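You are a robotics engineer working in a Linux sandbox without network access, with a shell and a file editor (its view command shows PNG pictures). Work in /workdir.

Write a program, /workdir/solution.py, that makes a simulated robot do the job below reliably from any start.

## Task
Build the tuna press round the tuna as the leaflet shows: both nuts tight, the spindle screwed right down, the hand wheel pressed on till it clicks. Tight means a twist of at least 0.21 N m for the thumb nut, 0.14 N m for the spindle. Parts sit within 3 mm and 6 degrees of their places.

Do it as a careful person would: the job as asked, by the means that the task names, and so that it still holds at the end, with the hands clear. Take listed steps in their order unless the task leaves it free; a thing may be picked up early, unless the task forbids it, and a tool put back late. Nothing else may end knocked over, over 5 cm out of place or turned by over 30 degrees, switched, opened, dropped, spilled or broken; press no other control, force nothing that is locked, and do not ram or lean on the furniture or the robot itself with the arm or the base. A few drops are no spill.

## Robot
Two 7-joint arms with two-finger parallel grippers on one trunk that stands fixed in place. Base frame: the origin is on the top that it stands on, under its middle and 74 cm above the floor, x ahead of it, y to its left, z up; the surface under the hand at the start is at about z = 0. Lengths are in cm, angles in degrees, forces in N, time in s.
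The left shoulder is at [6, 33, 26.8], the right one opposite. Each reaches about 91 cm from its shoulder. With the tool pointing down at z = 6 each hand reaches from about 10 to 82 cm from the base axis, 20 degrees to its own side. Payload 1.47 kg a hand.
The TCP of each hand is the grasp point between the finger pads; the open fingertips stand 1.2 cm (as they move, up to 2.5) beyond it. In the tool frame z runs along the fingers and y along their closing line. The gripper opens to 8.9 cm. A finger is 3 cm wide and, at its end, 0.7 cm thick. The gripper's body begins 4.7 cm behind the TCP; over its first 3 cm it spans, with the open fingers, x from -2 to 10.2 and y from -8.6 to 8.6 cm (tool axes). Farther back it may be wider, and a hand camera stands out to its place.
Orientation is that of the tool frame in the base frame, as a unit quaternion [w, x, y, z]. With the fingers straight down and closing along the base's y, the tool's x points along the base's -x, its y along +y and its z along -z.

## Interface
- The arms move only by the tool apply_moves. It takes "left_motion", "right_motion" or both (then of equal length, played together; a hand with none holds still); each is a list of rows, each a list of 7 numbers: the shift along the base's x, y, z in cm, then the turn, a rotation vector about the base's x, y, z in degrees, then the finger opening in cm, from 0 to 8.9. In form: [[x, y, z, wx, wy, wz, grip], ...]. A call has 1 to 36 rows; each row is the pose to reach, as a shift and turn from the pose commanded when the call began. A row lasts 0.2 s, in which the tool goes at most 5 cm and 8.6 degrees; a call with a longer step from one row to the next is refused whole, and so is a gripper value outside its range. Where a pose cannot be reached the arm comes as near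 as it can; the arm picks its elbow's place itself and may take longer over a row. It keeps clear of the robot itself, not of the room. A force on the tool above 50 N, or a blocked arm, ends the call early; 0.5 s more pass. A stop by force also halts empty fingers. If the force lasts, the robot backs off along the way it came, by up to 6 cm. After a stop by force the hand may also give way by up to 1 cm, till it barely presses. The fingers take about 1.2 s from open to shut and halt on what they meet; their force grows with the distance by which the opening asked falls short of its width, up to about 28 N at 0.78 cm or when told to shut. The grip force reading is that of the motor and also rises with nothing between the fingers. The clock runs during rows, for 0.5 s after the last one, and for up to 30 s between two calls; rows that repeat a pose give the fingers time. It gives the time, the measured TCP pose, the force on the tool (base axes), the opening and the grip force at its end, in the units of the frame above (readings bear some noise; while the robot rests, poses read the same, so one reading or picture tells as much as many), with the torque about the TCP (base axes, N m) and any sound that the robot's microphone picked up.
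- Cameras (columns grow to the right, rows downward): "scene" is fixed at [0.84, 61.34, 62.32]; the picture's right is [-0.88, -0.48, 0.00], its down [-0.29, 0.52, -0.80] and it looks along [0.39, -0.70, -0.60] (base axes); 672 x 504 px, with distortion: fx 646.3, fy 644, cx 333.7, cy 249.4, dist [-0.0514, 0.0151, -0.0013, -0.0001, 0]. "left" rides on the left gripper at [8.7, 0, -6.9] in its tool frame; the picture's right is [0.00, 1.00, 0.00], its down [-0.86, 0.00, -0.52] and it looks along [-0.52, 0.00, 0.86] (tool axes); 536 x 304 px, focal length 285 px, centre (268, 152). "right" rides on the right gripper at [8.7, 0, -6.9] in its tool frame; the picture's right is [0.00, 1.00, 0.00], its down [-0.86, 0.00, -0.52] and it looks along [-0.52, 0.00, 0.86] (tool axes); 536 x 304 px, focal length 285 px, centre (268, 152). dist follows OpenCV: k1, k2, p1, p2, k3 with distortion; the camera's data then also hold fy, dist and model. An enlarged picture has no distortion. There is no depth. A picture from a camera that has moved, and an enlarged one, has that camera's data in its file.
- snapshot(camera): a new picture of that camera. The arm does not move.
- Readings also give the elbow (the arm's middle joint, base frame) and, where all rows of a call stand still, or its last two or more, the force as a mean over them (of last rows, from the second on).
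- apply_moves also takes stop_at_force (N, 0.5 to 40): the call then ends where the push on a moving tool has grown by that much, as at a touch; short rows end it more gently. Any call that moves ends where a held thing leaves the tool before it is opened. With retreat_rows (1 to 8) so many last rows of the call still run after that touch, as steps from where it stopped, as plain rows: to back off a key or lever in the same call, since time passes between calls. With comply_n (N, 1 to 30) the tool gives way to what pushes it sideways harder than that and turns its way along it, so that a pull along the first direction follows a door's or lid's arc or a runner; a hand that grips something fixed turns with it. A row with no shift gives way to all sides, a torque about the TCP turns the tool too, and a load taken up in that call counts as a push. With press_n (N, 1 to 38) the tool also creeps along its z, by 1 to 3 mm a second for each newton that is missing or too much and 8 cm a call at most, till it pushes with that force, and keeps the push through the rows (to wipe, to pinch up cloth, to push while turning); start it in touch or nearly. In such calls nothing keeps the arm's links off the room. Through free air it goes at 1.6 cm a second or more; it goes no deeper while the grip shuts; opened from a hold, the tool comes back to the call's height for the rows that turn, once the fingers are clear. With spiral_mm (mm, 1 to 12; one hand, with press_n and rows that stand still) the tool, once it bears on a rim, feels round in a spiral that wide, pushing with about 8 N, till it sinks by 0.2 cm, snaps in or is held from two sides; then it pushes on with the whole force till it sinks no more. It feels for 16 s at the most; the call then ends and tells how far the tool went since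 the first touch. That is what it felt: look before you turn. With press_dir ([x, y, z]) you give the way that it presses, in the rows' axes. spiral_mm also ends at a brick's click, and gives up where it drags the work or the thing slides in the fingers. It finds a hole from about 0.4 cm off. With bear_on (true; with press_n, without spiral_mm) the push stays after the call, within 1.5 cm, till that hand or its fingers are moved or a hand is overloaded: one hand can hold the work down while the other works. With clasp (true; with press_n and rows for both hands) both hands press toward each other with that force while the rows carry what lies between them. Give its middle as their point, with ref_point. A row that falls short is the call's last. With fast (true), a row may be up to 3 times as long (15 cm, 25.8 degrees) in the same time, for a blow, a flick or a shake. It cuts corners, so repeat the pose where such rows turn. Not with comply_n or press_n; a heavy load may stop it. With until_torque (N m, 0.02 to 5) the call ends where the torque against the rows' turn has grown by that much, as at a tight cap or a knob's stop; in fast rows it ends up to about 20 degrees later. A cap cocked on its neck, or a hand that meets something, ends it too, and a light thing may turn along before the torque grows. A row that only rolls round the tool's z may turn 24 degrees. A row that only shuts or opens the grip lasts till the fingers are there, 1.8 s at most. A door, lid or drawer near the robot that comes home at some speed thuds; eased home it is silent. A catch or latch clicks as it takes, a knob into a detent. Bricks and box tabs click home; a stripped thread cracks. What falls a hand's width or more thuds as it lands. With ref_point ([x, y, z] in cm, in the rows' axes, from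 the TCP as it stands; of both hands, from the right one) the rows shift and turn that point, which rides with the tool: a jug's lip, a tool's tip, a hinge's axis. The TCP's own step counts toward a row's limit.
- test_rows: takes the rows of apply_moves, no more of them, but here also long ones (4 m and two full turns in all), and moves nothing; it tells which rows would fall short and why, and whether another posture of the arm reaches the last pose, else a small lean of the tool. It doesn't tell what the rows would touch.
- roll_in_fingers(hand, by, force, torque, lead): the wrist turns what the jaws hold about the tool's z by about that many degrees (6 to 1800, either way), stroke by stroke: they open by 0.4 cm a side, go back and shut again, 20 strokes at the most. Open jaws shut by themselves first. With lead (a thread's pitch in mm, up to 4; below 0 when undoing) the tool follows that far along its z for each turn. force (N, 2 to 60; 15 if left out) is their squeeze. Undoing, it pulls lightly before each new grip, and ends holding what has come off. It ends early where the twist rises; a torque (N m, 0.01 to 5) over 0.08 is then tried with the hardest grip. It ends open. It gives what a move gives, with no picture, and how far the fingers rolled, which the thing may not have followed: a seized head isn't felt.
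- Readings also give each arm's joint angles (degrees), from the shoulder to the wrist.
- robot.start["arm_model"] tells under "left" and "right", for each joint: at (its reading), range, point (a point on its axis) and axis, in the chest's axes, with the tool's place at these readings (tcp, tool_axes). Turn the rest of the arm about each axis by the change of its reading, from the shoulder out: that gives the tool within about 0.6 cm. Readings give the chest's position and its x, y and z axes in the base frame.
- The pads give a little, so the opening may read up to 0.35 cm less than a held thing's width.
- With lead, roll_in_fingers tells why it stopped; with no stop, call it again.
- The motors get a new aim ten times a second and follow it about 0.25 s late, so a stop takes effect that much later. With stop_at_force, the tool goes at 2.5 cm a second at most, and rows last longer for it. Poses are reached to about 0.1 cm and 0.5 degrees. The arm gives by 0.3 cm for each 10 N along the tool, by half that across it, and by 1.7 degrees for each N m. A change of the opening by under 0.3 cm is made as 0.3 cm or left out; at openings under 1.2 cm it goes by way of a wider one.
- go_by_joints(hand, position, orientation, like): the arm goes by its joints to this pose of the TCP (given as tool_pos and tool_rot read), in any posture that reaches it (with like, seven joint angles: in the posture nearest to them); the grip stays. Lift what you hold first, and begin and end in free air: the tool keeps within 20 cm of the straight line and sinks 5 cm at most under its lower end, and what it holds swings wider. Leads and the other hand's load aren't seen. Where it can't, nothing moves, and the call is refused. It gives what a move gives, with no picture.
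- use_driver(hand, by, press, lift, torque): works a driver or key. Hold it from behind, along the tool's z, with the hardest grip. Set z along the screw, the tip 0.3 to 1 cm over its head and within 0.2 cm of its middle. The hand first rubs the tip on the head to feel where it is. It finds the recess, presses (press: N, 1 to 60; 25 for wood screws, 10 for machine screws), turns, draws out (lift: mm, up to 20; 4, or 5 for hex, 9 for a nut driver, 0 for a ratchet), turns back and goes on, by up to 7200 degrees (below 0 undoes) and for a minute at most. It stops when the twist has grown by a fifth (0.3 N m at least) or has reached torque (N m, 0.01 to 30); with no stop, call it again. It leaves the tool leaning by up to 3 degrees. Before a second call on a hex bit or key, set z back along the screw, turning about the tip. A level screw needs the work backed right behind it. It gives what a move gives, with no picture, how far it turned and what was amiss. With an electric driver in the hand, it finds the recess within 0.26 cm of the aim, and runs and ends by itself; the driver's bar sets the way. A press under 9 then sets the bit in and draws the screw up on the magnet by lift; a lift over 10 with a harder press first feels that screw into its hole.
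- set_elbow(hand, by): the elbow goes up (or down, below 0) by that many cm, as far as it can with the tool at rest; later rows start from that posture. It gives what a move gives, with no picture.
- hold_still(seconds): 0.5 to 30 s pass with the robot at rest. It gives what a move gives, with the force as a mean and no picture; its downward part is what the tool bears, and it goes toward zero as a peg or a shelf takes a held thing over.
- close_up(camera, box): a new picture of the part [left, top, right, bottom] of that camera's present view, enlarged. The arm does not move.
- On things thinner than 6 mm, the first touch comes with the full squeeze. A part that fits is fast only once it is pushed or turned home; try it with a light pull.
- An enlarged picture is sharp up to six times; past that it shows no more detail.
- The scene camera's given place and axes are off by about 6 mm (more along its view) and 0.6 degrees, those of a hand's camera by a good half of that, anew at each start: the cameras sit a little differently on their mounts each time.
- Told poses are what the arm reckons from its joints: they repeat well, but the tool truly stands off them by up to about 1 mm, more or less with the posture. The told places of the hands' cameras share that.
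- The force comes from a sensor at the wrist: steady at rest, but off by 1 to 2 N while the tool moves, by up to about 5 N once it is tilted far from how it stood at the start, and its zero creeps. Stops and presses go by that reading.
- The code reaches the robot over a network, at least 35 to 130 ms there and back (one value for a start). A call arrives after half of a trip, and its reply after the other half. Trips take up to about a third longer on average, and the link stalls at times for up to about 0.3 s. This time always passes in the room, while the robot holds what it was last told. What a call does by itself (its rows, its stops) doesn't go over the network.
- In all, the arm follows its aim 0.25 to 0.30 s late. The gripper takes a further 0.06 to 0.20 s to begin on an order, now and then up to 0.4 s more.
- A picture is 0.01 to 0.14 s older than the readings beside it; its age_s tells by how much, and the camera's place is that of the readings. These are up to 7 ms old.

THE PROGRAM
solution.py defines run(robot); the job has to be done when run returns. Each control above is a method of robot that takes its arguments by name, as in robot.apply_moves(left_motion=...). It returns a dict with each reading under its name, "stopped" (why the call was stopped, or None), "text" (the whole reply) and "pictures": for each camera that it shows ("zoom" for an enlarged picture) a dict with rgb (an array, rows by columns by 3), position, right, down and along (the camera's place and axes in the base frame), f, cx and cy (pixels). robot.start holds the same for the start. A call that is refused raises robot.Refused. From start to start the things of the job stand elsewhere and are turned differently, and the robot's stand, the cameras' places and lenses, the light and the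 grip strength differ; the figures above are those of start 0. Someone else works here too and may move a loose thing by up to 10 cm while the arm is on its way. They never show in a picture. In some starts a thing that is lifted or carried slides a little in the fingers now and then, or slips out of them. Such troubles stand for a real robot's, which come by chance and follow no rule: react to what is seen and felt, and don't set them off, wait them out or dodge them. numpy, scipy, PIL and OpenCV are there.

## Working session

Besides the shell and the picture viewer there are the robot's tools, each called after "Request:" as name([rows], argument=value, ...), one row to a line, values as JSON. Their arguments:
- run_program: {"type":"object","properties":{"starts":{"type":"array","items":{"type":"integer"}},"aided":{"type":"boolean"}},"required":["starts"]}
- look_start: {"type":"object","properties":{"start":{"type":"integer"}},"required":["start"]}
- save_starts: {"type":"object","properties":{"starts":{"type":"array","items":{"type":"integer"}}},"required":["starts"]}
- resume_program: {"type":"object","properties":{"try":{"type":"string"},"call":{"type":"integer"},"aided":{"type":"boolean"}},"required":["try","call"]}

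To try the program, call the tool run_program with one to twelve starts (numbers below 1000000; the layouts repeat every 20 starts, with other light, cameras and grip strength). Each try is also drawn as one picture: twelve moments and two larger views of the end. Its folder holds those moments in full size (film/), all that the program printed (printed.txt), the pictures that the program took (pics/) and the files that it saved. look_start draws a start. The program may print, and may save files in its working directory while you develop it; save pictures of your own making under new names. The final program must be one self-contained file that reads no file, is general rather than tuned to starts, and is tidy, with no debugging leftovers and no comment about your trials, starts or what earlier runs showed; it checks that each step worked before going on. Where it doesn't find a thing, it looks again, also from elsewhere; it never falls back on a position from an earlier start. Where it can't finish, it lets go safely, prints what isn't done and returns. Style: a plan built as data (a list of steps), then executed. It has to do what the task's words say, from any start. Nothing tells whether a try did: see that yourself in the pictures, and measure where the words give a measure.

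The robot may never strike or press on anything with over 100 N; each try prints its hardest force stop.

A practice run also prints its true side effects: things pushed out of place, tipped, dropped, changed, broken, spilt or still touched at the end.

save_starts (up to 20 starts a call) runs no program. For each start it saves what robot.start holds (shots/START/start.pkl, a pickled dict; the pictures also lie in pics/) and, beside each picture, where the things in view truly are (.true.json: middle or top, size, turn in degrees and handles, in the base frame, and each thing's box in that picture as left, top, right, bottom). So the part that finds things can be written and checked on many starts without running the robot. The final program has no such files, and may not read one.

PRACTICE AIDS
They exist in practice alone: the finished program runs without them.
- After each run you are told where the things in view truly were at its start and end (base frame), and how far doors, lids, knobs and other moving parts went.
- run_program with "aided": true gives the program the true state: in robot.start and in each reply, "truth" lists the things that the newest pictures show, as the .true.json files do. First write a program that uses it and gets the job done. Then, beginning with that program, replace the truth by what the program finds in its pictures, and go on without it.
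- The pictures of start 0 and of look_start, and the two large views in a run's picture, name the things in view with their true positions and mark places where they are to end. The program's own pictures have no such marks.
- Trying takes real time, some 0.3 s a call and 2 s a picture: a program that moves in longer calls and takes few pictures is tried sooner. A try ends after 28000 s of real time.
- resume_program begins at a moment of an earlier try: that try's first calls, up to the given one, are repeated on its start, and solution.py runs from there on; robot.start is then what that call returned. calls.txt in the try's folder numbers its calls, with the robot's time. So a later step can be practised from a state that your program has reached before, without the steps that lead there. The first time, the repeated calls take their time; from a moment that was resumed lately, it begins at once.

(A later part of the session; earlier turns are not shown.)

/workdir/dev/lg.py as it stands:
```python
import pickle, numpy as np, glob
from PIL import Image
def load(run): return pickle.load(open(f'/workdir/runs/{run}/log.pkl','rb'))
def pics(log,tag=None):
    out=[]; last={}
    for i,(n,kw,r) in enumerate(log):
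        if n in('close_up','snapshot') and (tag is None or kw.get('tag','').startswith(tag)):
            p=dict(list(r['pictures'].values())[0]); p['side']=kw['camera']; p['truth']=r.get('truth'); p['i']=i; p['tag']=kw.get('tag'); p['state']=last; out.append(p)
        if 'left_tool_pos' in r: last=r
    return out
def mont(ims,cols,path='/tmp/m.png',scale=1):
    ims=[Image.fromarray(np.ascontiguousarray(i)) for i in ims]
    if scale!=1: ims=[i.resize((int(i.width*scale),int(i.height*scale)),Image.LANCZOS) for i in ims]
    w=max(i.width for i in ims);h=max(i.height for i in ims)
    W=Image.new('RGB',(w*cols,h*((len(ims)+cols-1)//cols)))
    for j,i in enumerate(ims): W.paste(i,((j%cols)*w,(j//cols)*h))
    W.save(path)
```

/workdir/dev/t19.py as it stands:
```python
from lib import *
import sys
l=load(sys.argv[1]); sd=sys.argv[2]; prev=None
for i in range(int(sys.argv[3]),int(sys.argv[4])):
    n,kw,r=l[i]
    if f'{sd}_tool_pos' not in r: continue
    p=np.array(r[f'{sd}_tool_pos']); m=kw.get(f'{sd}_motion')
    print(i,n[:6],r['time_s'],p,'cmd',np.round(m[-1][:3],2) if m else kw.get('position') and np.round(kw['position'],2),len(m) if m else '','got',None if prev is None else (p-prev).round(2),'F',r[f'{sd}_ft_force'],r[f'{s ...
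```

Request:
run_program(starts=[43,47,41,42,46,54,52,49,55,51,44,45], aided=true)

```text
start 43: the program ran to its end; ended at 1151 s after 445 calls; force stops 0; side effects: none; picture: runs/021_start43/film.png
truly, at the start (base frame, cm): drip dish middle [29.3, 15.9, 2.2], turned 6.0 degrees; drain block middle [33.9, 29.3, 2.3], turned -156.0 degrees; cake of tuna middle [41.0, 16.0, 2.7], turned -90.0 degrees; perforated sleeve middle [47.4, 29.6, 4.1], turned 171.0 degrees; plunger middle [27.2, -39.5, 2.9], turned -133.0 degrees; bridge bar middle [42.5, -28.5, 3.3], turned -90.0 degrees; spacer tube middle [35.0, -28.0, 5.9], turned -90.0 degrees; spacer tube middle [35.0, -34.0, 5.9], turned -90.0 degrees; thumb nut middle [23.9, -29.8, 2.0], turned -170.0 degrees; thumb nut middle [18.7, -32.3, 2.0], turned -89.0 degrees; spindle middle [36.4, -16.6, 2.7], turned 133.0 degrees; hand wheel middle [44.2, -10.3, 2.1], turned 0.0 degrees; tuna press leaflet middle [58.0, -3.0, 13.3], turned -90.0 degrees; press plinth middle [26.0, -3.0, 8.5], turned -90.0 degrees; press parts board middle [31.0, -3.0, 1.4], turned -90.0 degrees
truly, at the end (base frame, cm): drip dish middle [26.0, -2.9, 5.2], turned 29.0 degrees; drain block middle [26.0, -3.0, 5.7], turned 151.0 degrees; cake of tuna middle [25.9, -3.0, 8.2], turned -157.0 degrees; perforated sleeve middle [25.9, -3.0, 7.8], turned -166.0 degrees; plunger middle [25.9, -3.0, 11.4], turned -95.0 degrees; bridge bar middle [26.0, -3.0, 14.4], turned -90.0 degrees; spacer tube middle [26.0, 5.1, 8.8], turned -67.0 degrees; spacer tube middle [26.1, -11.0, 8.8], turned -68.0 degrees; thumb nut middle [26.0, 5.0, 15.4], turned -131.0 degrees; thumb nut middle [26.0, -11.0, 15.4], turned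 -7.0 degrees; spindle middle [26.0, -3.0, 15.5], turned -33.0 degrees; hand wheel middle [26.0, -3.0, 17.6], turned -47.0 degrees
The press is built.
real s 2378 calls 446

start 47: the program ran to its end; ended at 1218 s after 503 calls; force stops 0; side effects: none; picture: runs/021_start47/film.png
truly, at the start (base frame, cm): drip dish middle [35.0, 12.0, 2.2], turned -90.0 degrees; drain block middle [47.1, 0.2, 2.3], turned -95.0 degrees; cake of tuna middle [47.1, 8.9, 2.7], turned 144.0 degrees; perforated sleeve middle [53.0, 20.1, 3.9], turned 12.0 degrees; plunger middle [42.6, -47.7, 2.9], turned -3.0 degrees; bridge bar middle [47.5, -33.5, 3.3], turned -90.0 degrees; spacer tube middle [40.0, -33.0, 5.9], turned -90.0 degrees; spacer tube middle [40.0, -39.0, 5.9], turned -90.0 degrees; thumb nut middle [32.6, -37.4, 2.0], turned 171.0 degrees; thumb nut middle [24.8, -39.4, 2.0], turned -57.0 degrees; spindle middle [35.4, -28.4, 2.7], turned -174.0 degrees; hand wheel middle [45.2, -17.7, 2.1], turned 176.0 degrees; press plinth middle [31.0, -8.0, 8.5], turned -90.0 degrees; press parts board middle [36.0, -8.0, 1.4], turned -90.0 degrees; tuna press leaflet middle [62.6, -6.9, 13.3], turned -90.0 degrees
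truly, at the end (base frame, cm): drip dish middle [31.0, -8.1, 5.2], turned -67.0 degrees; drain block middle [31.0, -8.0, 5.7], turned -72.0 degrees; cake of tuna middle [31.0, -7.9, 8.2], turned 77.0 degrees; perforated sleeve middle [31.0, -8.0, 7.8], turned 34.0 degrees; plunger middle [31.0, -8.1, 11.4], turned 2.0 degrees; bridge bar middle [31.0, -8.0, 14.4], turned -90.0 degrees; spacer tube middle [31.0, 0.0, 8.8], turned -67.0 degrees; spacer tube middle [31.0, -16.0, 8.8], turned -67.0 degrees; thumb nut middle [31.0, 0.0, 15.4], turned -151.0 degrees; thumb nut middle [31.0, -16.0, 15.4], turned 16.0 degrees; hand wheel middle [31.0, -8.0, 17.6], turned 179.0 degrees
 334 TROUBLE the thumb nut slipped out of the fingers
The press is built.
real s 2442 calls 504

start 41: the program ran to its end; ended at 1165 s after 466 calls; force stops 0; side effects: none; picture: runs/021_start41/film.png
truly, at the start (base frame, cm): drip dish middle [35.0, 12.0, 2.2], turned -90.0 degrees; drain block middle [35.7, 22.2, 2.3], turned 6.0 degrees; cake of tuna middle [47.3, 9.1, 2.7], turned -54.0 degrees; perforated sleeve middle [52.3, 21.0, 4.1], turned -81.0 degrees; plunger middle [27.5, -26.9, 2.9], turned -18.0 degrees; bridge bar middle [47.5, -33.5, 3.3], turned -90.0 degrees; spacer tube middle [40.0, -33.0, 5.9], turned -90.0 degrees; spacer tube middle [40.0, -39.0, 5.9], turned -90.0 degrees; thumb nut middle [26.3, -34.9, 2.0], turned 137.0 degrees; thumb nut middle [25.9, -41.0, 2.0], turned -52.0 degrees; spindle middle [40.0, -25.0, 3.6], turned -90.0 degrees; hand wheel middle [45.3, -16.9, 2.1], turned -58.0 degrees; press plinth middle [31.0, -8.0, 8.5], turned -90.0 degrees; press parts board middle [36.0, -8.0, 1.4], turned -90.0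 degrees; tuna press leaflet middle [62.4, -11.1, 13.3], turned -90.0 degrees
truly, at the end (base frame, cm): drip dish middle [31.0, -7.9, 5.2], turned -67.0 degrees; drain block middle [31.0, -7.9, 5.7], turned -32.0 degrees; cake of tuna middle [30.9, -7.9, 8.2], turned -122.0 degrees; perforated sleeve middle [31.0, -7.9, 7.8], turned 168.0 degrees; plunger middle [30.9, -7.9, 11.4], turned -70.0 degrees; bridge bar middle [31.0, -7.9, 14.4], turned -90.0 degrees; spacer tube middle [31.0, 0.0, 8.8], turned -69.0 degrees; spacer tube middle [31.0, -15.9, 8.8], turned -68.0 degrees; thumb nut middle [31.0, 0.0, 15.4], turned 136.0 degrees; thumb nut middle [31.0, -16.0, 15.4], turned -1.0 degrees; spindle middle [31.0, -7.9, 15.6], turned -77.0 degrees; hand wheel middle [31.0, -7.9, 17.6], turned -45.0 degrees
 149 TROUBLE the left hand finds no free way
 150 TROUBLE the left hand finds no free way
 151 TROUBLE the left hand finds no free way
 152 TROUBLE the left hand finds no free way
 153 TROUBLE the left hand finds no free way
 154 TROUBLE the left hand finds no free way
 386 TROUBLE the thumb nut does not come tight
The press is built.
real s 2403 calls 467

start 42: the program ran to its end; ended at 1081 s after 816 calls; force stops 0; side effects: none; picture: runs/021_start42/film.png
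truly, at the start (base frame, cm): drip dish middle [35.0, 17.0, 2.2], turned -90.0 degrees; drain block middle [34.0, 29.0, 2.3], turned -90.0 degrees; cake of tuna middle [47.4, 17.5, 2.7], turned 35.0 degrees; perforated sleeve middle [52.8, 27.2, 4.0], turned -48.0 degrees; plunger middle [35.7, -41.6, 2.9], turned 78.0 degrees; bridge bar middle [47.5, -28.5, 3.3], turned -90.0 degrees; spacer tube middle [40.0, -28.0, 5.9], turned -90.0 degrees; spacer tube middle [40.0, -34.0, 5.9], turned -90.0 degrees; thumb nut middle [22.6, -22.1, 2.0], turned 134.0 degrees; thumb nut middle [35.3, -31.7, 2.0], turned -169.0 degrees; spindle middle [38.5, -17.2, 2.7], turned 160.0 degrees; hand wheel middle [44.4, -9.9, 2.1], turned 28.0 degrees; tuna press leaflet middle [63.0, -3.0, 13.3], turned -90.0 degrees; press plinth middle [31.0, -3.0, 8.5], turned -90.0 degrees; press parts board middle [36.0, -3.0, 1.4], turned -90.0 degrees
truly, at the end (base frame, cm): drip dish middle [31.1, -3.1, 5.2], turned -157.0 degrees; drain block middle [37.7, 29.3, 2.3], turned -86.0 degrees; cake of tuna middle [47.4, 17.5, 2.7], turned 35.0 degrees; perforated sleeve middle [52.8, 27.2, 4.0], turned -48.0 degrees; plunger middle [35.7, -41.6, 2.9], turned 78.0 degrees; bridge bar middle [47.5, -28.5, 3.3], turned -90.0 degrees; spacer tube middle [40.0, -28.0, 5.9], turned -90.0 degrees; spacer tube middle [40.0, -34.0, 5.9], turned -90.0 degrees; thumb nut middle [22.6, -22.1, 2.0], turned 134.0 degrees; thumb nut middle [35.3, -31.7, 2.0], turned -169.0 degrees; spindle middle [38.4, -17.4, 2.7], turned -112.0 degrees; hand wheel middle [44.4, -9.9, 2.1], turned 28.0 degrees
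 108 TROUBLE the drain block slipped out of the fingers
 223 TROUBLE the drain block does not go down
 316 TROUBLE the drain block does not go down
 409 TROUBLE the drain block does not go down
 505 TROUBLE the drain block does not go down
 598 TROUBLE the drain block does not go down
 692 TROUBLE the drain block does not go down
 785 TROUBLE the drain block does not go down
 796 TROUBLE the right arm cannot go there: it found no way there; nothing moved
 799 TROUBLE the right arm cannot go there: it found no way there; nothing moved
 802 TROUBLE the right arm cannot go there: it found no way there; nothing moved
 803 TROUBLE the right arm cannot go there: it found no way there; nothing moved
Stopped because the drain block could not be built in (the right arm cannot go there: it found no way there; nothing moved). Not built in: drain block, tuna, sleeve, plunger, spacer, spacer, bridge, thumb nut, thumb nut, spindle, hand wheel
real s 2003 calls 805

start 46: the program ran to its end; ended at 1236 s after 540 calls; force stops 0; side effects: none; picture: runs/021_start46/film.png
truly, at the start (base frame, cm): drip dish middle [28.8, 17.6, 2.2], turned -18.0 degrees; drain block middle [37.8, 30.8, 2.3], turned -105.0 degrees; cake of tuna middle [44.0, 19.0, 2.7], turned 73.0 degrees; perforated sleeve middle [47.9, 31.2, 3.9], turned 82.0 degrees; plunger middle [17.4, -20.9, 2.9], turned -112.0 degrees; bridge bar middle [42.5, -28.5, 3.3], turned -90.0 degrees; spacer tube middle [35.0, -28.0, 5.9], turned -90.0 degrees; spacer tube middle [35.0, -34.0, 5.9], turned -90.0 degrees; thumb nut middle [23.6, -28.0, 2.0], turned 19.0 degrees; thumb nut middle [24.4, -37.8, 2.0], turned -166.0 degrees; spindle middle [36.6, -23.2, 2.7], turned 24.0 degrees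; hand wheel middle [40.9, 2.6, 2.1], turned 84.0 degrees; tuna press leaflet middle [58.2, -3.1, 13.3], turned -90.0 degrees; press plinth middle [26.0, -3.0, 8.5], turned -90.0 degrees; press parts board middle [31.0, -3.0, 1.4], turned -90.0 degrees
truly, at the end (base frame, cm): drip dish middle [26.1, -3.0, 5.2], turned 4.0 degrees; drain block middle [26.1, -3.0, 5.7], turned 172.0 degrees; cake of tuna middle [26.0, -3.1, 8.2], turned 8.0 degrees; perforated sleeve middle [26.1, -3.1, 7.8], turned 103.0 degrees; plunger middle [26.1, -3.1, 11.4], turned 173.0 degrees; bridge bar middle [26.0, -3.0, 14.4], turned -90.0 degrees; spacer tube middle [26.0, 5.0, 8.8], turned -74.0 degrees; spacer tube middle [26.1, -11.0, 8.8], turned -68.0 degrees; thumb nut middle [26.0, 5.0, 15.4], turned -12.0 degrees; thumb nut middle [26.1, -11.0, 15.4], turned -159.0 degrees; spindle middle [26.0, -3.0, 15.5], turned -36.0 degrees; hand wheel middle [26.0, -3.0, 17.6], turned 88.0 degrees
 125 TROUBLE the tuna is not where it was
 231 TROUBLE the left arm cannot go there: it found no way there; nothing moved
 234 TROUBLE the left arm cannot go there: it found no way there; nothing moved
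The press is built.
real s 2531 calls 534

start 54: the program ran to its end; ended at 1161 s after 464 calls; force stops 0; side effects: none; picture: runs/021_start54/film.png
truly, at the start (base frame, cm): drip dish middle [30.0, 22.0, 2.2], turned -90.0 degrees; drain block middle [29.0, 34.0, 2.3], turned -90.0 degrees; cake of tuna middle [42.8, 24.1, 2.7], turned -50.0 degrees; perforated sleeve middle [45.9, 34.2, 4.4], turned 21.0 degrees; plunger middle [19.4, -24.8, 2.9], turned 176.0 degrees; bridge bar middle [42.5, -23.5, 3.3], turned -90.0 degrees; spacer tube middle [35.0, -23.0, 5.9], turned -90.0 degrees; spacer tube middle [35.0, -29.0, 5.9], turned -90.0 degrees; thumb nut middle [29.3, -26.1, 2.0], turned -10.0 degrees; thumb nut middle [28.9, -40.9, 0.8], turned 75.0 degrees; spindle middle [33.0, -18.5, 2.7], turned 92.0 degrees; hand wheel middle [41.3, -4.0, 2.1], turned -131.0 degrees; tuna press leaflet middle [58.2, -0.5, 13.3], turned -90.0 degrees; press parts board middle [31.0, 2.0, 1.4], turned -90.0 degrees; press plinth middle [26.0, 2.0, 8.5], turned -90.0 degrees
truly, at the end (base frame, cm): drip dish middle [25.9, 2.0, 5.2], turned -68.0 degrees; cake of tuna middle [25.9, 2.0, 8.2], turned -118.0 degrees; perforated sleeve middle [25.8, 2.0, 7.8], turned -46.0 degrees; plunger middle [25.8, 2.0, 11.4], turned 154.0 degrees; bridge bar middle [25.9, 2.0, 14.4], turned -90.0 degrees; spacer tube middle [26.0, 10.0, 8.8], turned -68.0 degrees; spacer tube middle [26.0, -6.0, 8.8], turned -68.0 degrees; thumb nut middle [26.0, 10.0, 15.4], turned 58.0 degrees; thumb nut middle [26.0, -6.0, 15.4], turned 159.0 degrees; hand wheel middle [25.9, 2.0, 17.6], turned -131.0 degrees
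The press is built.
real s 2412 calls 465

start 52: the program ran to its end; ended at 1144 s after 449 calls; force stops 0; side effects: none; picture: runs/021_start52/film.png
truly, at the start (base frame, cm): drip dish middle [30.0, 22.0, 2.2], turned -90.0 degrees; drain block middle [49.8, 30.7, 1.1], turned -55.0 degrees; cake of tuna middle [41.8, 23.9, 2.7], turned 11.0 degrees; perforated sleeve middle [39.6, 36.2, 4.4], turned 170.0 degrees; plunger middle [18.4, -33.1, 2.9], turned 170.0 degrees; bridge bar middle [42.5, -23.5, 3.3], turned -90.0 degrees; spacer tube middle [35.0, -23.0, 5.9], turned -90.0 degrees; spacer tube middle [35.0, -29.0, 5.9], turned -90.0 degrees; thumb nut middle [26.4, -28.9, 2.0], turned 125.0 degrees; thumb nut middle [29.7, -34.0, 2.0], turned 178.0 degrees; spindle middle [33.4, -18.6, 2.7], turned -171.0 degrees; hand wheel middle [37.4, 0.9, 2.1], turned -173.0 degrees; tuna press leaflet middle [58.0, 2.0, 13.3], turned -90.0 degrees; press plinth middle [26.0, 2.0, 8.5], turned -90.0 degrees; press parts board middle [31.0, 2.0, 1.4], turned -90.0 degrees
truly, at the end (base frame, cm): drip dish middle [26.1, 2.0, 5.2], turned -67.0 degrees; drain block middle [26.1, 2.0, 5.7], turned -167.0 degrees; cake of tuna middle [26.2, 2.0, 8.2], turned -56.0 degrees; perforated sleeve middle [26.2, 2.0, 7.8], turned 103.0 degrees; plunger middle [26.1, 1.9, 11.4], turned 178.0 degrees; bridge bar middle [26.0, 2.0, 14.4], turned -90.0 degrees; spacer tube middle [26.0, 10.0, 8.8], turned -71.0 degrees; spacer tube middle [26.0, -6.1, 8.8], turned -74.0 degrees; thumb nut middle [26.0, -6.0, 15.4], turned 103.0 degrees; thumb nut middle [26.0, 10.0, 15.4], turned -44.0 degrees; hand wheel middle [26.0, 2.0, 17.6], turned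 -137.0 degrees
 183 TROUBLE the fingers did not get the plunger
The press is built.
real s 2346 calls 450

start 49: the program ran to its end; ended at 1207 s after 493 calls; force stops 0; side effects: none; picture: runs/021_start49/film.png
truly, at the start (base frame, cm): drip dish middle [33.6, 11.7, 2.2], turned -76.0 degrees; drain block middle [37.7, 24.9, 2.3], turned -59.0 degrees; cake of tuna middle [47.5, 7.7, 2.7], turned 154.0 degrees; perforated sleeve middle [47.3, 25.5, 4.4], turned -77.0 degrees; plunger middle [30.1, -32.4, 2.9], turned 81.0 degrees; bridge bar middle [47.5, -33.5, 3.3], turned -90.0 degrees; spacer tube middle [40.0, -33.0, 5.9], turned -90.0 degrees; spacer tube middle [40.0, -39.0, 5.9], turned -90.0 degrees; thumb nut middle [23.7, -37.9, 2.0], turned 146.0 degrees; thumb nut middle [24.4, -45.4, 2.0], turned -36.0 degrees; spindle middle [40.6, -22.3, 2.7], turned -42.0 degrees; hand wheel middle [47.3, -15.6, 2.1], turned -47.0 degrees; tuna press leaflet middle [63.0, -8.0, 13.3], turned -90.0 degrees; press parts board middle [36.0, -8.0, 1.4], turned -90.0 degrees; press plinth middle [31.0, -8.0, 8.5], turned -90.0 degrees
truly, at the end (base frame, cm): drip dish middle [30.9, -8.1, 5.2], turned -53.0 degrees; cake of tuna middle [30.9, -8.1, 8.2], turned 87.0 degrees; perforated sleeve middle [30.9, -8.0, 7.8], turned -145.0 degrees; plunger middle [30.8, -8.0, 11.4], turned 123.0 degrees; bridge bar middle [30.9, -8.0, 14.4], turned -90.0 degrees; spacer tube middle [31.0, 0.0, 8.8], turned -68.0 degrees; spacer tube middle [31.0, -16.0, 8.8], turned -72.0 degrees; thumb nut middle [31.0, 0.0, 15.4], turned -132.0 degrees; thumb nut middle [31.0, -16.0, 15.4], turned 46.0 degrees; hand wheel middle [30.9, -8.0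, 17.6], turned -43.0 degrees
 333 TROUBLE the thumb nut slipped out of the fingers
The press is built.
real s 2432 calls 493

start 55: the program ran to its end; ended at 1100 s after 432 calls; force stops 0; side effects: none; picture: runs/021_start55/film.png
truly, at the start (base frame, cm): drip dish middle [30.0, 22.0, 2.2], turned -90.0 degrees; drain block middle [33.5, 36.7, 2.3], turned 115.0 degrees; cake of tuna middle [41.2, 17.2, 2.7], turned -143.0 degrees; perforated sleeve middle [44.8, 35.4, 4.4], turned -3.0 degrees; plunger middle [18.2, -30.0, 2.9], turned 24.0 degrees; bridge bar middle [42.5, -23.5, 3.3], turned -90.0 degrees; spacer tube middle [35.0, -23.0, 5.9], turned -90.0 degrees; spacer tube middle [35.0, -29.0, 5.9], turned -90.0 degrees; thumb nut middle [27.0, -24.0, 2.0], turned -90.0 degrees; thumb nut middle [29.4, -31.0, 2.0], turned 169.0 degrees; spindle middle [32.1, -17.3, 2.7], turned -46.0 degrees; hand wheel middle [39.5, 7.3, 2.1], turned -2.0 degrees; tuna press leaflet middle [57.9, 3.7, 13.3], turned -89.0 degrees; press parts board middle [31.0, 2.0, 1.4], turned -90.0 degrees; press plinth middle [26.0, 2.0, 8.5], turned -90.0 degrees
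truly, at the end (base frame, cm): drip dish middle [25.9, 2.0, 5.2], turned -68.0 degrees; cake of tuna middle [25.9, 2.0, 8.2], turned 147.0 degrees; perforated sleeve middle [26.0, 2.0, 7.8], turned -70.0 degrees; plunger middle [26.0, 2.0, 11.4], turned 152.0 degrees; bridge bar middle [26.0, 2.1, 14.4], turned -90.0 degrees; spacer tube middle [26.0, 10.0, 8.8], turned -67.0 degrees; spacer tube middle [26.0, -6.0, 8.8], turned -70.0 degrees; thumb nut middle [26.0, -6.0, 15.4], turned -139.0 degrees; thumb nut middle [26.0, 10.0, 15.4], turned -107.0 degrees; hand wheel middle [26.0, 2.1, 17.6], turned 1.0 degrees
The press is built.
real s 2340 calls 432

start 51: the program ran to its end; ended at 1105 s after 430 calls; force stops 0; side effects: none; picture: runs/021_start51/film.png
truly, at the start (base frame, cm): drip dish middle [34.8, 23.5, 2.2], turned 86.0 degrees; drain block middle [54.0, 22.9, 1.1], turned -174.0 degrees; cake of tuna middle [48.5, 12.1, 2.7], turned 116.0 degrees; perforated sleeve middle [45.0, 27.0, 4.4], turned -90.0 degrees; plunger middle [25.6, -19.1, 2.9], turned 35.0 degrees; bridge bar middle [47.5, -28.5, 3.3], turned -90.0 degrees; spacer tube middle [40.0, -28.0, 5.9], turned -90.0 degrees; spacer tube middle [40.0, -34.0, 5.9], turned -90.0 degrees; thumb nut middle [29.8, -26.0, 2.0], turned -170.0 degrees; thumb nut middle [24.9, -38.9, 2.0], turned -136.0 degrees; spindle middle [34.6, -19.0, 2.7], turned 90.0 degrees; hand wheel middle [46.2, -9.4, 2.1], turned -125.0 degrees; tuna press leaflet middle [63.0, -3.0, 13.3], turned -90.0 degrees; press plinth middle [31.0, -3.0, 8.5], turned -90.0 degrees; press parts board middle [36.0, -3.0, 1.4], turned -90.0 degrees
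truly, at the end (base frame, cm): drip dish middle [31.0, -2.9, 5.2], turned -11.0 degrees; drain block middle [31.1, -2.9, 5.7], turned -122.0 degrees; cake of tuna middle [31.1, -2.9, 8.2], turned 34.0 degrees; perforated sleeve middle [31.1, -2.9, 7.8], turned -158.0 degrees; plunger middle [31.1, -3.0, 11.4], turned 58.0 degrees; bridge bar middle [31.1, -3.0, 14.4], turned -90.0 degrees; spacer tube middle [31.1, 5.0, 8.8], turned -68.0 degrees; spacer tube middle [31.1, -11.0, 8.8], turned -67.0 degrees; thumb nut middle [31.0, 5.0, 15.4], turned -71.0 degrees; thumb nut middle [31.0, -11.0, 15.4], turned -129.0 degrees; hand wheel middle [31.1, -3.0, 17.6], turned -135.0 degrees
The press is built.
real s 2335 calls 431

start 44: the program ran to its end; ended at 1112 s after 426 calls; force stops 0; side effects: none; picture: runs/021_start44/film.png
truly, at the start (base frame, cm): drip dish middle [30.0, 22.0, 2.2], turned -90.0 degrees; drain block middle [29.0, 34.0, 2.3], turned -90.0 degrees; cake of tuna middle [39.8, 19.0, 2.7], turned -176.0 degrees; perforated sleeve middle [42.8, 35.5, 4.4], turned 40.0 degrees; plunger middle [27.7, -22.0, 2.9], turned 99.0 degrees; bridge bar middle [42.5, -23.5, 3.3], turned -90.0 degrees; spacer tube middle [35.0, -23.0, 5.9], turned -90.0 degrees; spacer tube middle [35.0, -29.0, 5.9], turned -90.0 degrees; thumb nut middle [17.3, -17.8, 2.0], turned -68.0 degrees; thumb nut middle [23.4, -28.1, 2.0], turned 95.0 degrees; spindle middle [26.4, -15.3, 2.7], turned -125.0 degrees; hand wheel middle [39.2, -1.6, 2.1], turned -107.0 degrees; tuna press leaflet middle [57.8, 0.1, 13.3], turned -91.0 degrees; press plinth middle [26.0, 2.0, 8.5], turned -90.0 degrees; press parts board middle [31.0, 2.0,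 1.4], turned -90.0 degrees
truly, at the end (base frame, cm): drip dish middle [26.1, 2.0, 5.2], turned -67.0 degrees; cake of tuna middle [26.1, 2.0, 8.2], turned 117.0 degrees; perforated sleeve middle [26.1, 2.1, 7.8], turned -27.0 degrees; plunger middle [26.1, 2.0, 11.4], turned -148.0 degrees; bridge bar middle [26.0, 2.0, 14.4], turned -90.0 degrees; spacer tube middle [26.0, 10.0, 8.8], turned -68.0 degrees; spacer tube middle [26.0, -6.0, 8.8], turned -67.0 degrees; thumb nut middle [26.0, -6.0, 15.4], turned -31.0 degrees; thumb nut middle [26.0, 10.0, 15.4], turned 148.0 degrees; hand wheel middle [26.0, 2.0, 17.6], turned -89.0 degrees
The press is built.
real s 2263 calls 427

start 45: the program ran to its end; ended at 1874 s after 1311 calls; force stops 0; side effects: none; picture: runs/021_start45/film.png
truly, at the start (base frame, cm): drip dish middle [30.0, 22.0, 2.2], turned -90.0 degrees; drain block middle [29.3, 31.2, 2.3], turned 88.0 degrees; cake of tuna middle [40.8, 17.7, 2.7], turned -170.0 degrees; perforated sleeve middle [41.3, 26.1, 4.4], turned 9.0 degrees; plunger middle [20.4, -27.6, 2.9], turned -170.0 degrees; bridge bar middle [42.5, -23.5, 3.3], turned -90.0 degrees; spacer tube middle [35.0, -23.0, 5.9], turned -90.0 degrees; spacer tube middle [35.0, -29.0, 5.9], turned -90.0 degrees; thumb nut middle [19.3, -20.8, 2.0], turned 70.0 degrees; thumb nut middle [30.5, -30.7, 2.0], turned 70.0 degrees; spindle middle [35.0, -15.0, 3.6], turned -90.0 degrees; hand wheel middle [40.6, 4.1, 2.1], turned 135.0 degrees; press plinth middle [26.0, 2.0, 8.5], turned -90.0 degrees; tuna press leaflet middle [57.9, 1.3, 13.3], turned -91.0 degrees; press parts board middle [31.0, 2.0, 1.4], turned -90.0 degrees
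truly, at the end (base frame, cm): drip dish middle [26.1, 2.0, 5.2], turned -67.0 degrees; drain block middle [26.1, 2.0, 5.7], turned 141.0 degrees; cake of tuna middle [26.1, 2.0, 8.2], turned 123.0 degrees; perforated sleeve middle [26.1, 2.0, 7.8], turned -55.0 degrees; plunger middle [26.0, 2.0, 11.4], turned -147.0 degrees; bridge bar middle [26.1, 2.0, 14.4], turned -90.0 degrees; spacer tube middle [26.1, 10.0, 8.9], turned -68.0 degrees; spacer tube middle [26.0, -6.0, 8.9], turned -68.0 degrees; thumb nut middle [19.3, -20.8, 2.0], turned 70.0 degrees; thumb nut middle [34.4, -20.7, 2.7], turned -169.0 degrees; spindle middle [35.0, -15.0, 3.6], turned -90.0 degrees; hand wheel middle [40.6, 4.1, 2.1], turned 135.0 degrees
 159 TROUBLE the sleeve slipped out of the fingers
 316 TROUBLE the thumb nut slipped out of the fingers
 365 TROUBLE the right hand finds no free way
 410 TROUBLE the right hand finds no free way
 455 TROUBLE the right hand finds no free way
 500 TROUBLE the right hand finds no free way
 545 TROUBLE the right hand finds no free way
 590 TROUBLE the right hand finds no free way
 635 TROUBLE the right hand finds no free way
 680 TROUBLE the right hand finds no free way
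 725 TROUBLE the right hand finds no free way
 770 TROUBLE the right hand finds no free way
 815 TROUBLE the right hand finds no free way
 860 TROUBLE the right hand finds no free way
 905 TROUBLE the right hand finds no free way
 950 TROUBLE the right hand finds no free way
 995 TROUBLE the right hand finds no free way
1040 TROUBLE the right hand finds no free way
1085 TROUBLE the right hand finds no free way
1130 TROUBLE the right hand finds no free way
1175 TROUBLE the right hand finds no free way
1220 TROUBLE the right hand finds no free way
1265 TROUBLE the right hand finds no free way
1310 TROUBLE the right hand finds no free way
Stopped because the thumb nut could not be built in (the right hand finds no free way). Not built in: thumb nut, thumb nut, spindle, hand wheel
real s 2106 calls 1312
```

```bash
cd /workdir; awk '$1>=90 && $1<=260' runs/021_start42/dbg.txt | grep -v "  lower" | cut -c1-180 | head -50; awk '$1>=780' runs/021_start42/dbg.txt | cut -c1-200 | head -30
```

```text
  90   over [-0.00 0.08 1.51] [0.11 0.04 -0.12]
  95 look drip dish 0.65 [31.01 -2.88 5.20] 0.00 22.65
  95 SEAT drip dish [0.05 0.07 4.20]
  95 fetch drain block left tilt 0 width 5.30 yaw -97.35 to [0.03 0.04 4.60]
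 101 look drain block 0.68 [33.92 28.99 2.25] 0.00 90.15
 105 gripped 5.25 [0.00 0.10 0.20] [-0.01 0.04 -0.04]
 108   !! go_by_joints ['heard: thud']
 108 TROUBLE the drain block slipped out of the fingers
 133 spot drain block 0.76 [37.46 29.30 2.25] 0.00 0.00
 133 fetch drain block left tilt 0 width 5.30 yaw 112.65 to [0.03 0.04 4.60]
 139 look drain block 0.74 [37.55 29.13 2.25] 0.00 90.15
 143 gripped 5.28 [-0.20 -0.10 0.40] [0.02 -0.03 -0.00]
 150 in hand drain block 0.50 0.51 [0.00 0.00 -0.06]
 152   over [0.03 0.02 2.63] [-0.04 0.11 0.03]
 154   push [0.05 -0.00 1.61] [-0.50 0.50 2.80] [0.01 -0.05 0.00]
 156 in hand drain block 0.52 0.54 [0.00 0.00 -0.06]
 159   push [-0.05 0.02 1.60] [-0.50 0.60 2.80] [0.01 -0.06 0.00]
 163   push [0.12 0.08 1.61] [-0.10 0.10 2.80] [-0.01 -0.03 0.00]
 167   push [-0.12 -0.12 1.60] [-0.40 0.60 2.90] [0.01 -0.03 0.01]
 171   push [-0.11 0.08 1.61] [-0.40 0.50 2.90] [0.02 -0.04 0.00]
 175   push [0.09 -0.06 1.60] [1.30 -0.40 3.00] [-0.01 -0.03 -0.01]
 179   push [0.21 0.22 1.60] [-0.40 0.20 2.90] [0.02 -0.03 0.00]
 183   push [-0.18 -0.22 1.58] [1.20 -0.40 2.90] [-0.03 -0.04 -0.01]
 187   push [0.26 -0.06 1.58] [-0.20 0.20 2.90] [0.03 -0.03 0.00]
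 191   push [-0.26 -0.00 1.59] [1.20 -0.50 3.00] [-0.01 -0.03 0.00]
 195   push [-0.05 0.23 1.58] [0.30 0.20 3.30] [0.02 -0.03 0.01]
 199   push [0.05 -0.27 1.59] [-0.40 0.50 3.10] [0.02 -0.02 0.00]
 203   push [0.33 0.27 1.59] [-0.10 -1.20 2.90] [-0.02 -0.02 0.01]
 207   push [-0.32 -0.29 1.57] [0.90 -0.60 2.90] [-0.01 -0.08 0.01]
 211   push [0.33 0.34 1.61] [1.10 -0.50 2.90] [-0.02 -0.03 0.00]
 215   push [-0.33 -0.36 1.59] [-0.40 0.30 2.90] [0.01 -0.04 -0.01]
 219   push [0.48 0.44 1.58] [-0.20 0.40 2.80] [0.04 -0.01 -0.01]
 223   push [-0.44 -0.44 1.58] [1.10 -0.40 2.80] [0.01 -0.07 -0.01]
 223 TROUBLE the drain block does not go down
 229 fetch drain block left tilt 0 width 5.30 yaw -142.35 to [0.03 0.04 4.60]
 235 look drain block 0.70 [37.50 29.33 2.25] 0.00 90.15
 239 gripped 5.25 [-0.10 0.10 0.50] [-0.02 -0.01 -0.02]
 246 in hand drain block 0.54 0.54 [0.00 0.00 0.06]
 248   over [-0.07 0.00 2.59] [-0.15 0.06 -0.23]
 250   push [-0.02 -0.05 1.60] [-0.30 0.30 2.80] [0.00 -0.03 0.02]
 252 in hand drain block 0.56 0.57 [0.00 0.00 0.02]
 256   push [-0.05 -0.15 1.59] [-0.40 0.50 2.80] [-0.02 -0.03 0.01]
 260   push [0.16 0.05 1.60] [-0.70 0.60 2.90] [-0.03 -0.07 0.00]
 780   lower [0.50 0.40 1.58] [0.10 0.00 0.60] stopped in row 5 (left
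 781   push [0.44 0.41 1.58] [0.90 -0.40 2.80] [-0.06 -0.04 -0.02]
 784   lower [-0.43 -0.53 1.59] [-0.20 0.10 0.70] stopped in row 5 (left
 785   push [-0.42 -0.47 1.60] [1.10 -0.20 3.00] [-0.05 -0.03 -0.03]
 785 TROUBLE the drain block does not go down
 791 fetch drain block right tilt 0 width 5.30 yaw 142.65 to [0.01 -0.05 4.60]
 794 refused it found no way there; nothing moved [-15.00 -7.00 -2.00 90.00 -0.00 98.00 -18.00] [63.00 56.00 0.00 47.00 -0.00 77.00 -80.00]
 795 refused it found no way there; nothing moved [22.00 24.00 1.00 68.00 -1.00 87.00 -48.00] [63.00 56.00 0.00 47.00 -0.00 77.00 -80.00]
 796 refused it found no way there; nothing moved [43.00 40.00 -0.00 58.00 0.00 82.00 -64.00] [63.00 56.00 0.00 47.00 -0.00 77.00 -80.00]
 796 TROUBLE the right arm cannot go there: it found no way there; nothing moved
 796 fetch drain block right tilt 0 width 5.30 yaw 82.65 to [0.01 -0.05 4.60]
 797 refused it found no way there; nothing moved [43.00 40.00 -0.00 58.00 0.00 82.00 -64.00] [63.00 56.00 0.00 47.00 -0.00 77.00 -20.00]
 798 refused it found no way there; nothing moved [53.00 48.00 -0.00 52.00 0.00 80.00 -42.00] [63.00 56.00 0.00 47.00 -0.00 77.00 -20.00]
 799 refused it found no way there; nothing moved [58.00 52.00 -1.00 49.00 0.00 79.00 -31.00] [63.00 56.00 0.00 47.00 -0.00 77.00 -20.00]
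 799 TROUBLE the right arm cannot go there: it found no way there; nothing moved
 799 fetch drain block right tilt 0 width 5.30 yaw -22.35 to [0.01 -0.05 4.60]
 800 refused it found no way there; nothing moved [58.00 52.00 -0.00 49.00 0.00 79.00 -31.00] [63.00 56.00 0.00 47.00 -0.00 77.00 85.00]
 801 refused it found no way there; nothing moved [61.00 55.00 -1.00 47.00 1.00 78.00 27.00] [63.00 56.00 0.00 47.00 -0.00 77.00 85.00]
 802 refused it found no way there; nothing moved [62.00 55.00 0.00 47.00 0.00 78.00 56.00] [63.00 56.00 0.00 47.00 -0.00 77.00 85.00]
 802 TROUBLE the right arm cannot go there: it found no way there; nothing moved
 802 fetch drain block right tilt 0 width 5.30 yaw 22.65 to [0.01 -0.05 4.60]
 803 refused it found no way there; nothing moved [62.00 55.00 0.00 47.00 0.00 78.00 56.00] [63.00 56.00 0.00 47.00 -0.00 77.00 40.00]
 803 refused it found no way there; nothing moved [62.00 55.00 0.00 47.00 0.00 78.00 56.00] [62.00 55.00 0.00 47.00 0.00 77.00 48.00]
 803 refused it found no way there; nothing moved [62.00 55.00 0.00 47.00 0.00 78.00 56.00] [62.00 55.00 0.00 47.00 0.00 77.00 52.00]
 803 TROUBLE the right arm cannot go there: it found no way there; nothing moved
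```

```bash
cd /workdir; awk '$1>=295 && $1<=412' runs/021_start45/dbg.txt | cut -c1-180 | head -50; echo; awk '$1>=140 && $1<=185' runs/021_start41/dbg.txt | cut -c1-200 | head -30;  echo; awk '$1>=170 && $1<=215' runs/021_start52/dbg.txt | cut -c1-200 | head -30
```

```text
 297 in hand bridge 0.37 0.36 [0.00 0.00 0.06]
 299   over [-0.04 -0.02 3.32] [-0.24 0.08 0.21]
 300   lower [0.04 0.02 -0.00] [0.10 -0.30 0.20] stopped in row 29 (rig
 304 look bridge 0.59 [26.09 2.03 14.40] 0.00 89.88
 304 SEAT bridge [0.06 0.01 13.50]
 304 fetch thumb nut right tilt 0 width 3.00 yaw 37.46 to [0.09 8.02 15.45]
 309 look thumb nut 0.71 [30.56 -30.66 1.95] 0.00 89.96
 313 gripped 3.00 [0.40 0.40 0.50] [-0.05 -0.01 0.00]
 316   !! go_by_joints ['heard: thud']
 316 TROUBLE the thumb nut slipped out of the fingers
 343 spot thumb nut 0.19 [34.44 -20.75 2.66] 90.00 0.00
 365 TROUBLE the right hand finds no free way
 388 spot thumb nut 0.21 [34.44 -20.75 2.66] 90.00 0.00
 410 TROUBLE the right hand finds no free way

 148 look tuna 0.44 [31.00 -7.91 8.20] 0.00 22.61
 148 SEAT tuna [0.03 0.00 6.70]
 148 fetch sleeve left tilt 0 width 6.10 yaw 24.07 to [14.05 27.97 1.20]
 149 TROUBLE the left hand finds no free way
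 149 fetch sleeve left tilt 0 width 6.10 yaw 69.00 to [14.05 27.97 1.20]
 150 TROUBLE the left hand finds no free way
 150 fetch sleeve left tilt 0 width 6.10 yaw -96.95 to [14.05 27.97 1.20]
 151 TROUBLE the left hand finds no free way
 151 fetch sleeve left tilt 0 width 6.10 yaw -54.57 to [14.05 27.97 1.20]
 152 TROUBLE the left hand finds no free way
 152 fetch sleeve left tilt 0 width 6.10 yaw 111.02 to [14.05 27.97 1.20]
 153 TROUBLE the left hand finds no free way
 153 fetch sleeve left tilt 0 width 6.10 yaw -140.39 to [14.04 19.97 1.20]
 154 TROUBLE the left hand finds no free way
 154 fetch sleeve left tilt 0 width 6.10 yaw 155.92 to [14.04 19.97 1.20]
 160 look sleeve 0.59 [52.34 21.06 4.09] 22.75 0.41
 164 gripped 6.00 [0.30 -0.50 0.50] [-0.02 0.01 0.07]
 171   over [0.01 0.01 0.99] [0.08 0.08 0.16]
 172   lower [0.03 -0.01 0.03] [0.00 0.20 1.30] stopped in row 10 (lef
 174 fetch sleeve left tilt 0 width 6.10 yaw 90.00 to [-0.01 0.03 4.60]
 180 look sleeve 0.72 [44.99 12.15 4.38] 0.00 -67.50
 184 gripped 6.00 [0.40 0.50 0.10] [0.02 -0.01 0.02]

 173 look sleeve 0.58 [26.22 2.09 7.78] 0.00 22.67
 173 SEAT sleeve [0.14 0.04 4.60]
 173 fetch plunger right tilt -24 width 1.80 yaw -7.33 to [0.01 -0.03 9.70]
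 179 look plunger 0.61 [18.43 -33.16 2.90] 0.00 90.17
 183 gripped 0.59 [-1.20 -0.30 0.50] [-0.01 0.04 0.01]
 183 TROUBLE the fingers did not get the plunger
 211 spot plunger 0.71 [21.33 -32.70 2.90] 0.00 0.00
 211 fetch plunger left tilt -12 width 1.80 yaw 37.67 to [0.08 0.03 9.70]
```

```bash
cd /workdir/dev; export OMP_NUM_THREADS=1; python - <<'E'
from lib import *
l=load('021_start42'); m=load('021_start45')
P=[p for p in pics(l) if p['i'] in (101,139,150)]
S=[p for p in pics(l) if 108<p['i']<=133][:3]
print([ (t['centre'],t['tilt']) for t in l[139][2]['truth'] if t['name']=='drain block'])
Q=[p for p in pics(m) if 316<p['i']<=343][-3:]
print([ (t['centre'],t['tilt'],t['yaw']) for t in m[343][2]['truth'] if t['name']=='thumb nut'])
mont([p['rgb'] for p in P+S+Q],3)
E
python t19.py 021_start45 left 343 366 | cut -c1-150; python t19.py 021_start45 right 358 366 | cut -c1-150
```

```text
[([37.5, 29.2, 2.3], 180)]
[([19.3, -20.8, 2.0], 0, 70.0), ([34.4, -20.7, 2.7], 90, -169.0)]
344 go_by_ 567.0 [36.   40.01 35.97] cmd [ 40.91 -41.01  44.  ]  got None F [0.5, 0.4, -0.2] 8.89 
345 go_by_ 570.5 [19.91 49.59 34.44] cmd [19.96 49.65 34.44]  got [-16.09   9.58  -1.53] F [0.3, 0.1, -0.7] 8.89 
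346 hold_s 571.5 [19.93 49.6  34.44] cmd None  got [0.02 0.01 0.  ] F [0.3, 0.2, -0.4] 8.89 
348 go_by_ 572.8 [19.93 36.65 34.44] cmd [19.96 36.65 34.44]  got [  0.   -12.95   0.  ] F [0.4, 0.3, 0.0] 8.89 
349 hold_s 573.9 [19.93 36.62 34.41] cmd None  got [ 0.   -0.03 -0.03] F [0.2, 0.2, -0.2] 8.89 
351 go_by_ 575.5 [19.93 23.61 34.45] cmd [19.95 23.65 34.44]  got [  0.   -13.01   0.04] F [0.5, 0.4, 0.0] 8.89 
352 hold_s 576.6 [19.95 23.64 34.45] cmd None  got [0.02 0.03 0.  ] F [0.2, 0.2, -0.2] 8.89 
354 go_by_ 578.4 [19.89 10.61 34.41] cmd [19.94 10.65 34.44]  got [ -0.06 -13.03  -0.04] F [0.6, 0.2, -0.7] 8.89 
355 hold_s 579.5 [19.91 10.64 34.45] cmd None  got [0.02 0.03 0.04] F [0.2, 0.2, -0.2] 8.89 
357 go_by_ 581.6 [36.04 40.01 36.  ] cmd [36. 40. 36.]  got [16.13 29.37  1.55] F [0.3, 0.2, -0.4] 8.89 
358 go_by_ 585.8 [36.02 39.97 36.02] cmd [19.93 -2.35 34.44]  got [-0.02 -0.04  0.02] F [0.3, 0.1, -0.2] 8.89 
359 hold_s 586.9 [36.02 39.97 36.02] cmd None  got [0. 0. 0.] F [0.1, 0.3, -0.3] 8.89 
361 apply_ 587.9 [36.02 39.97 36.02] cmd None  got [0. 0. 0.] F [0.4, 0.3, -0.3] 8.89 
362 go_by_ 589.2 [36.03 39.97 36.01] cmd [ 19.92 -15.35  36.65]  got [ 0.01  0.   -0.01] F [0.1, 0.1, -0.2] 8.89 
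363 apply_ 590.0 [36.02 40.01 36.02] cmd None  got [-0.01  0.04  0.01] F [0.1, 0.1, -0.3] 8.89 
364 hold_s 591.1 [36.02 40.01 36.02] cmd None  got [0. 0. 0.] F [0.3, 0.2, -0.1] 8.89 
358 go_by_ 585.8 [19.92 -2.36 34.47] cmd [19.93 -2.35 34.44]  got None F [0.7, 0.3, 0.4] 8.85 
359 hold_s 586.9 [19.94 -2.37 34.47] cmd None  got [ 0.02 -0.01  0.  ] F [0.7, 0.3, 0.4] 8.85 
361 apply_ 587.9 [19.94 -2.4  36.64] cmd [0.   0.   2.21] 1 got [ 0.   -0.03  2.17] F [0.7, 0.4, 0.4] 8.85 
362 go_by_ 589.2 [ 19.92 -15.36  36.63] cmd [ 19.92 -15.35  36.65]  got [ -0.02 -12.96  -0.01] F [0.6, 0.4, 0.3] 8.85 
363 apply_ 590.0 [ 19.93 -15.38  34.37] cmd [ 0.    0.   -2.21] 1 got [ 0.01 -0.02 -2.26] F [0.6, 0.2, 0.5] 8.85 
364 hold_s 591.1 [ 19.94 -15.37  34.41] cmd None  got [0.01 0.01 0.04] F [0.7, 0.3, 0.4] 8.85 
```

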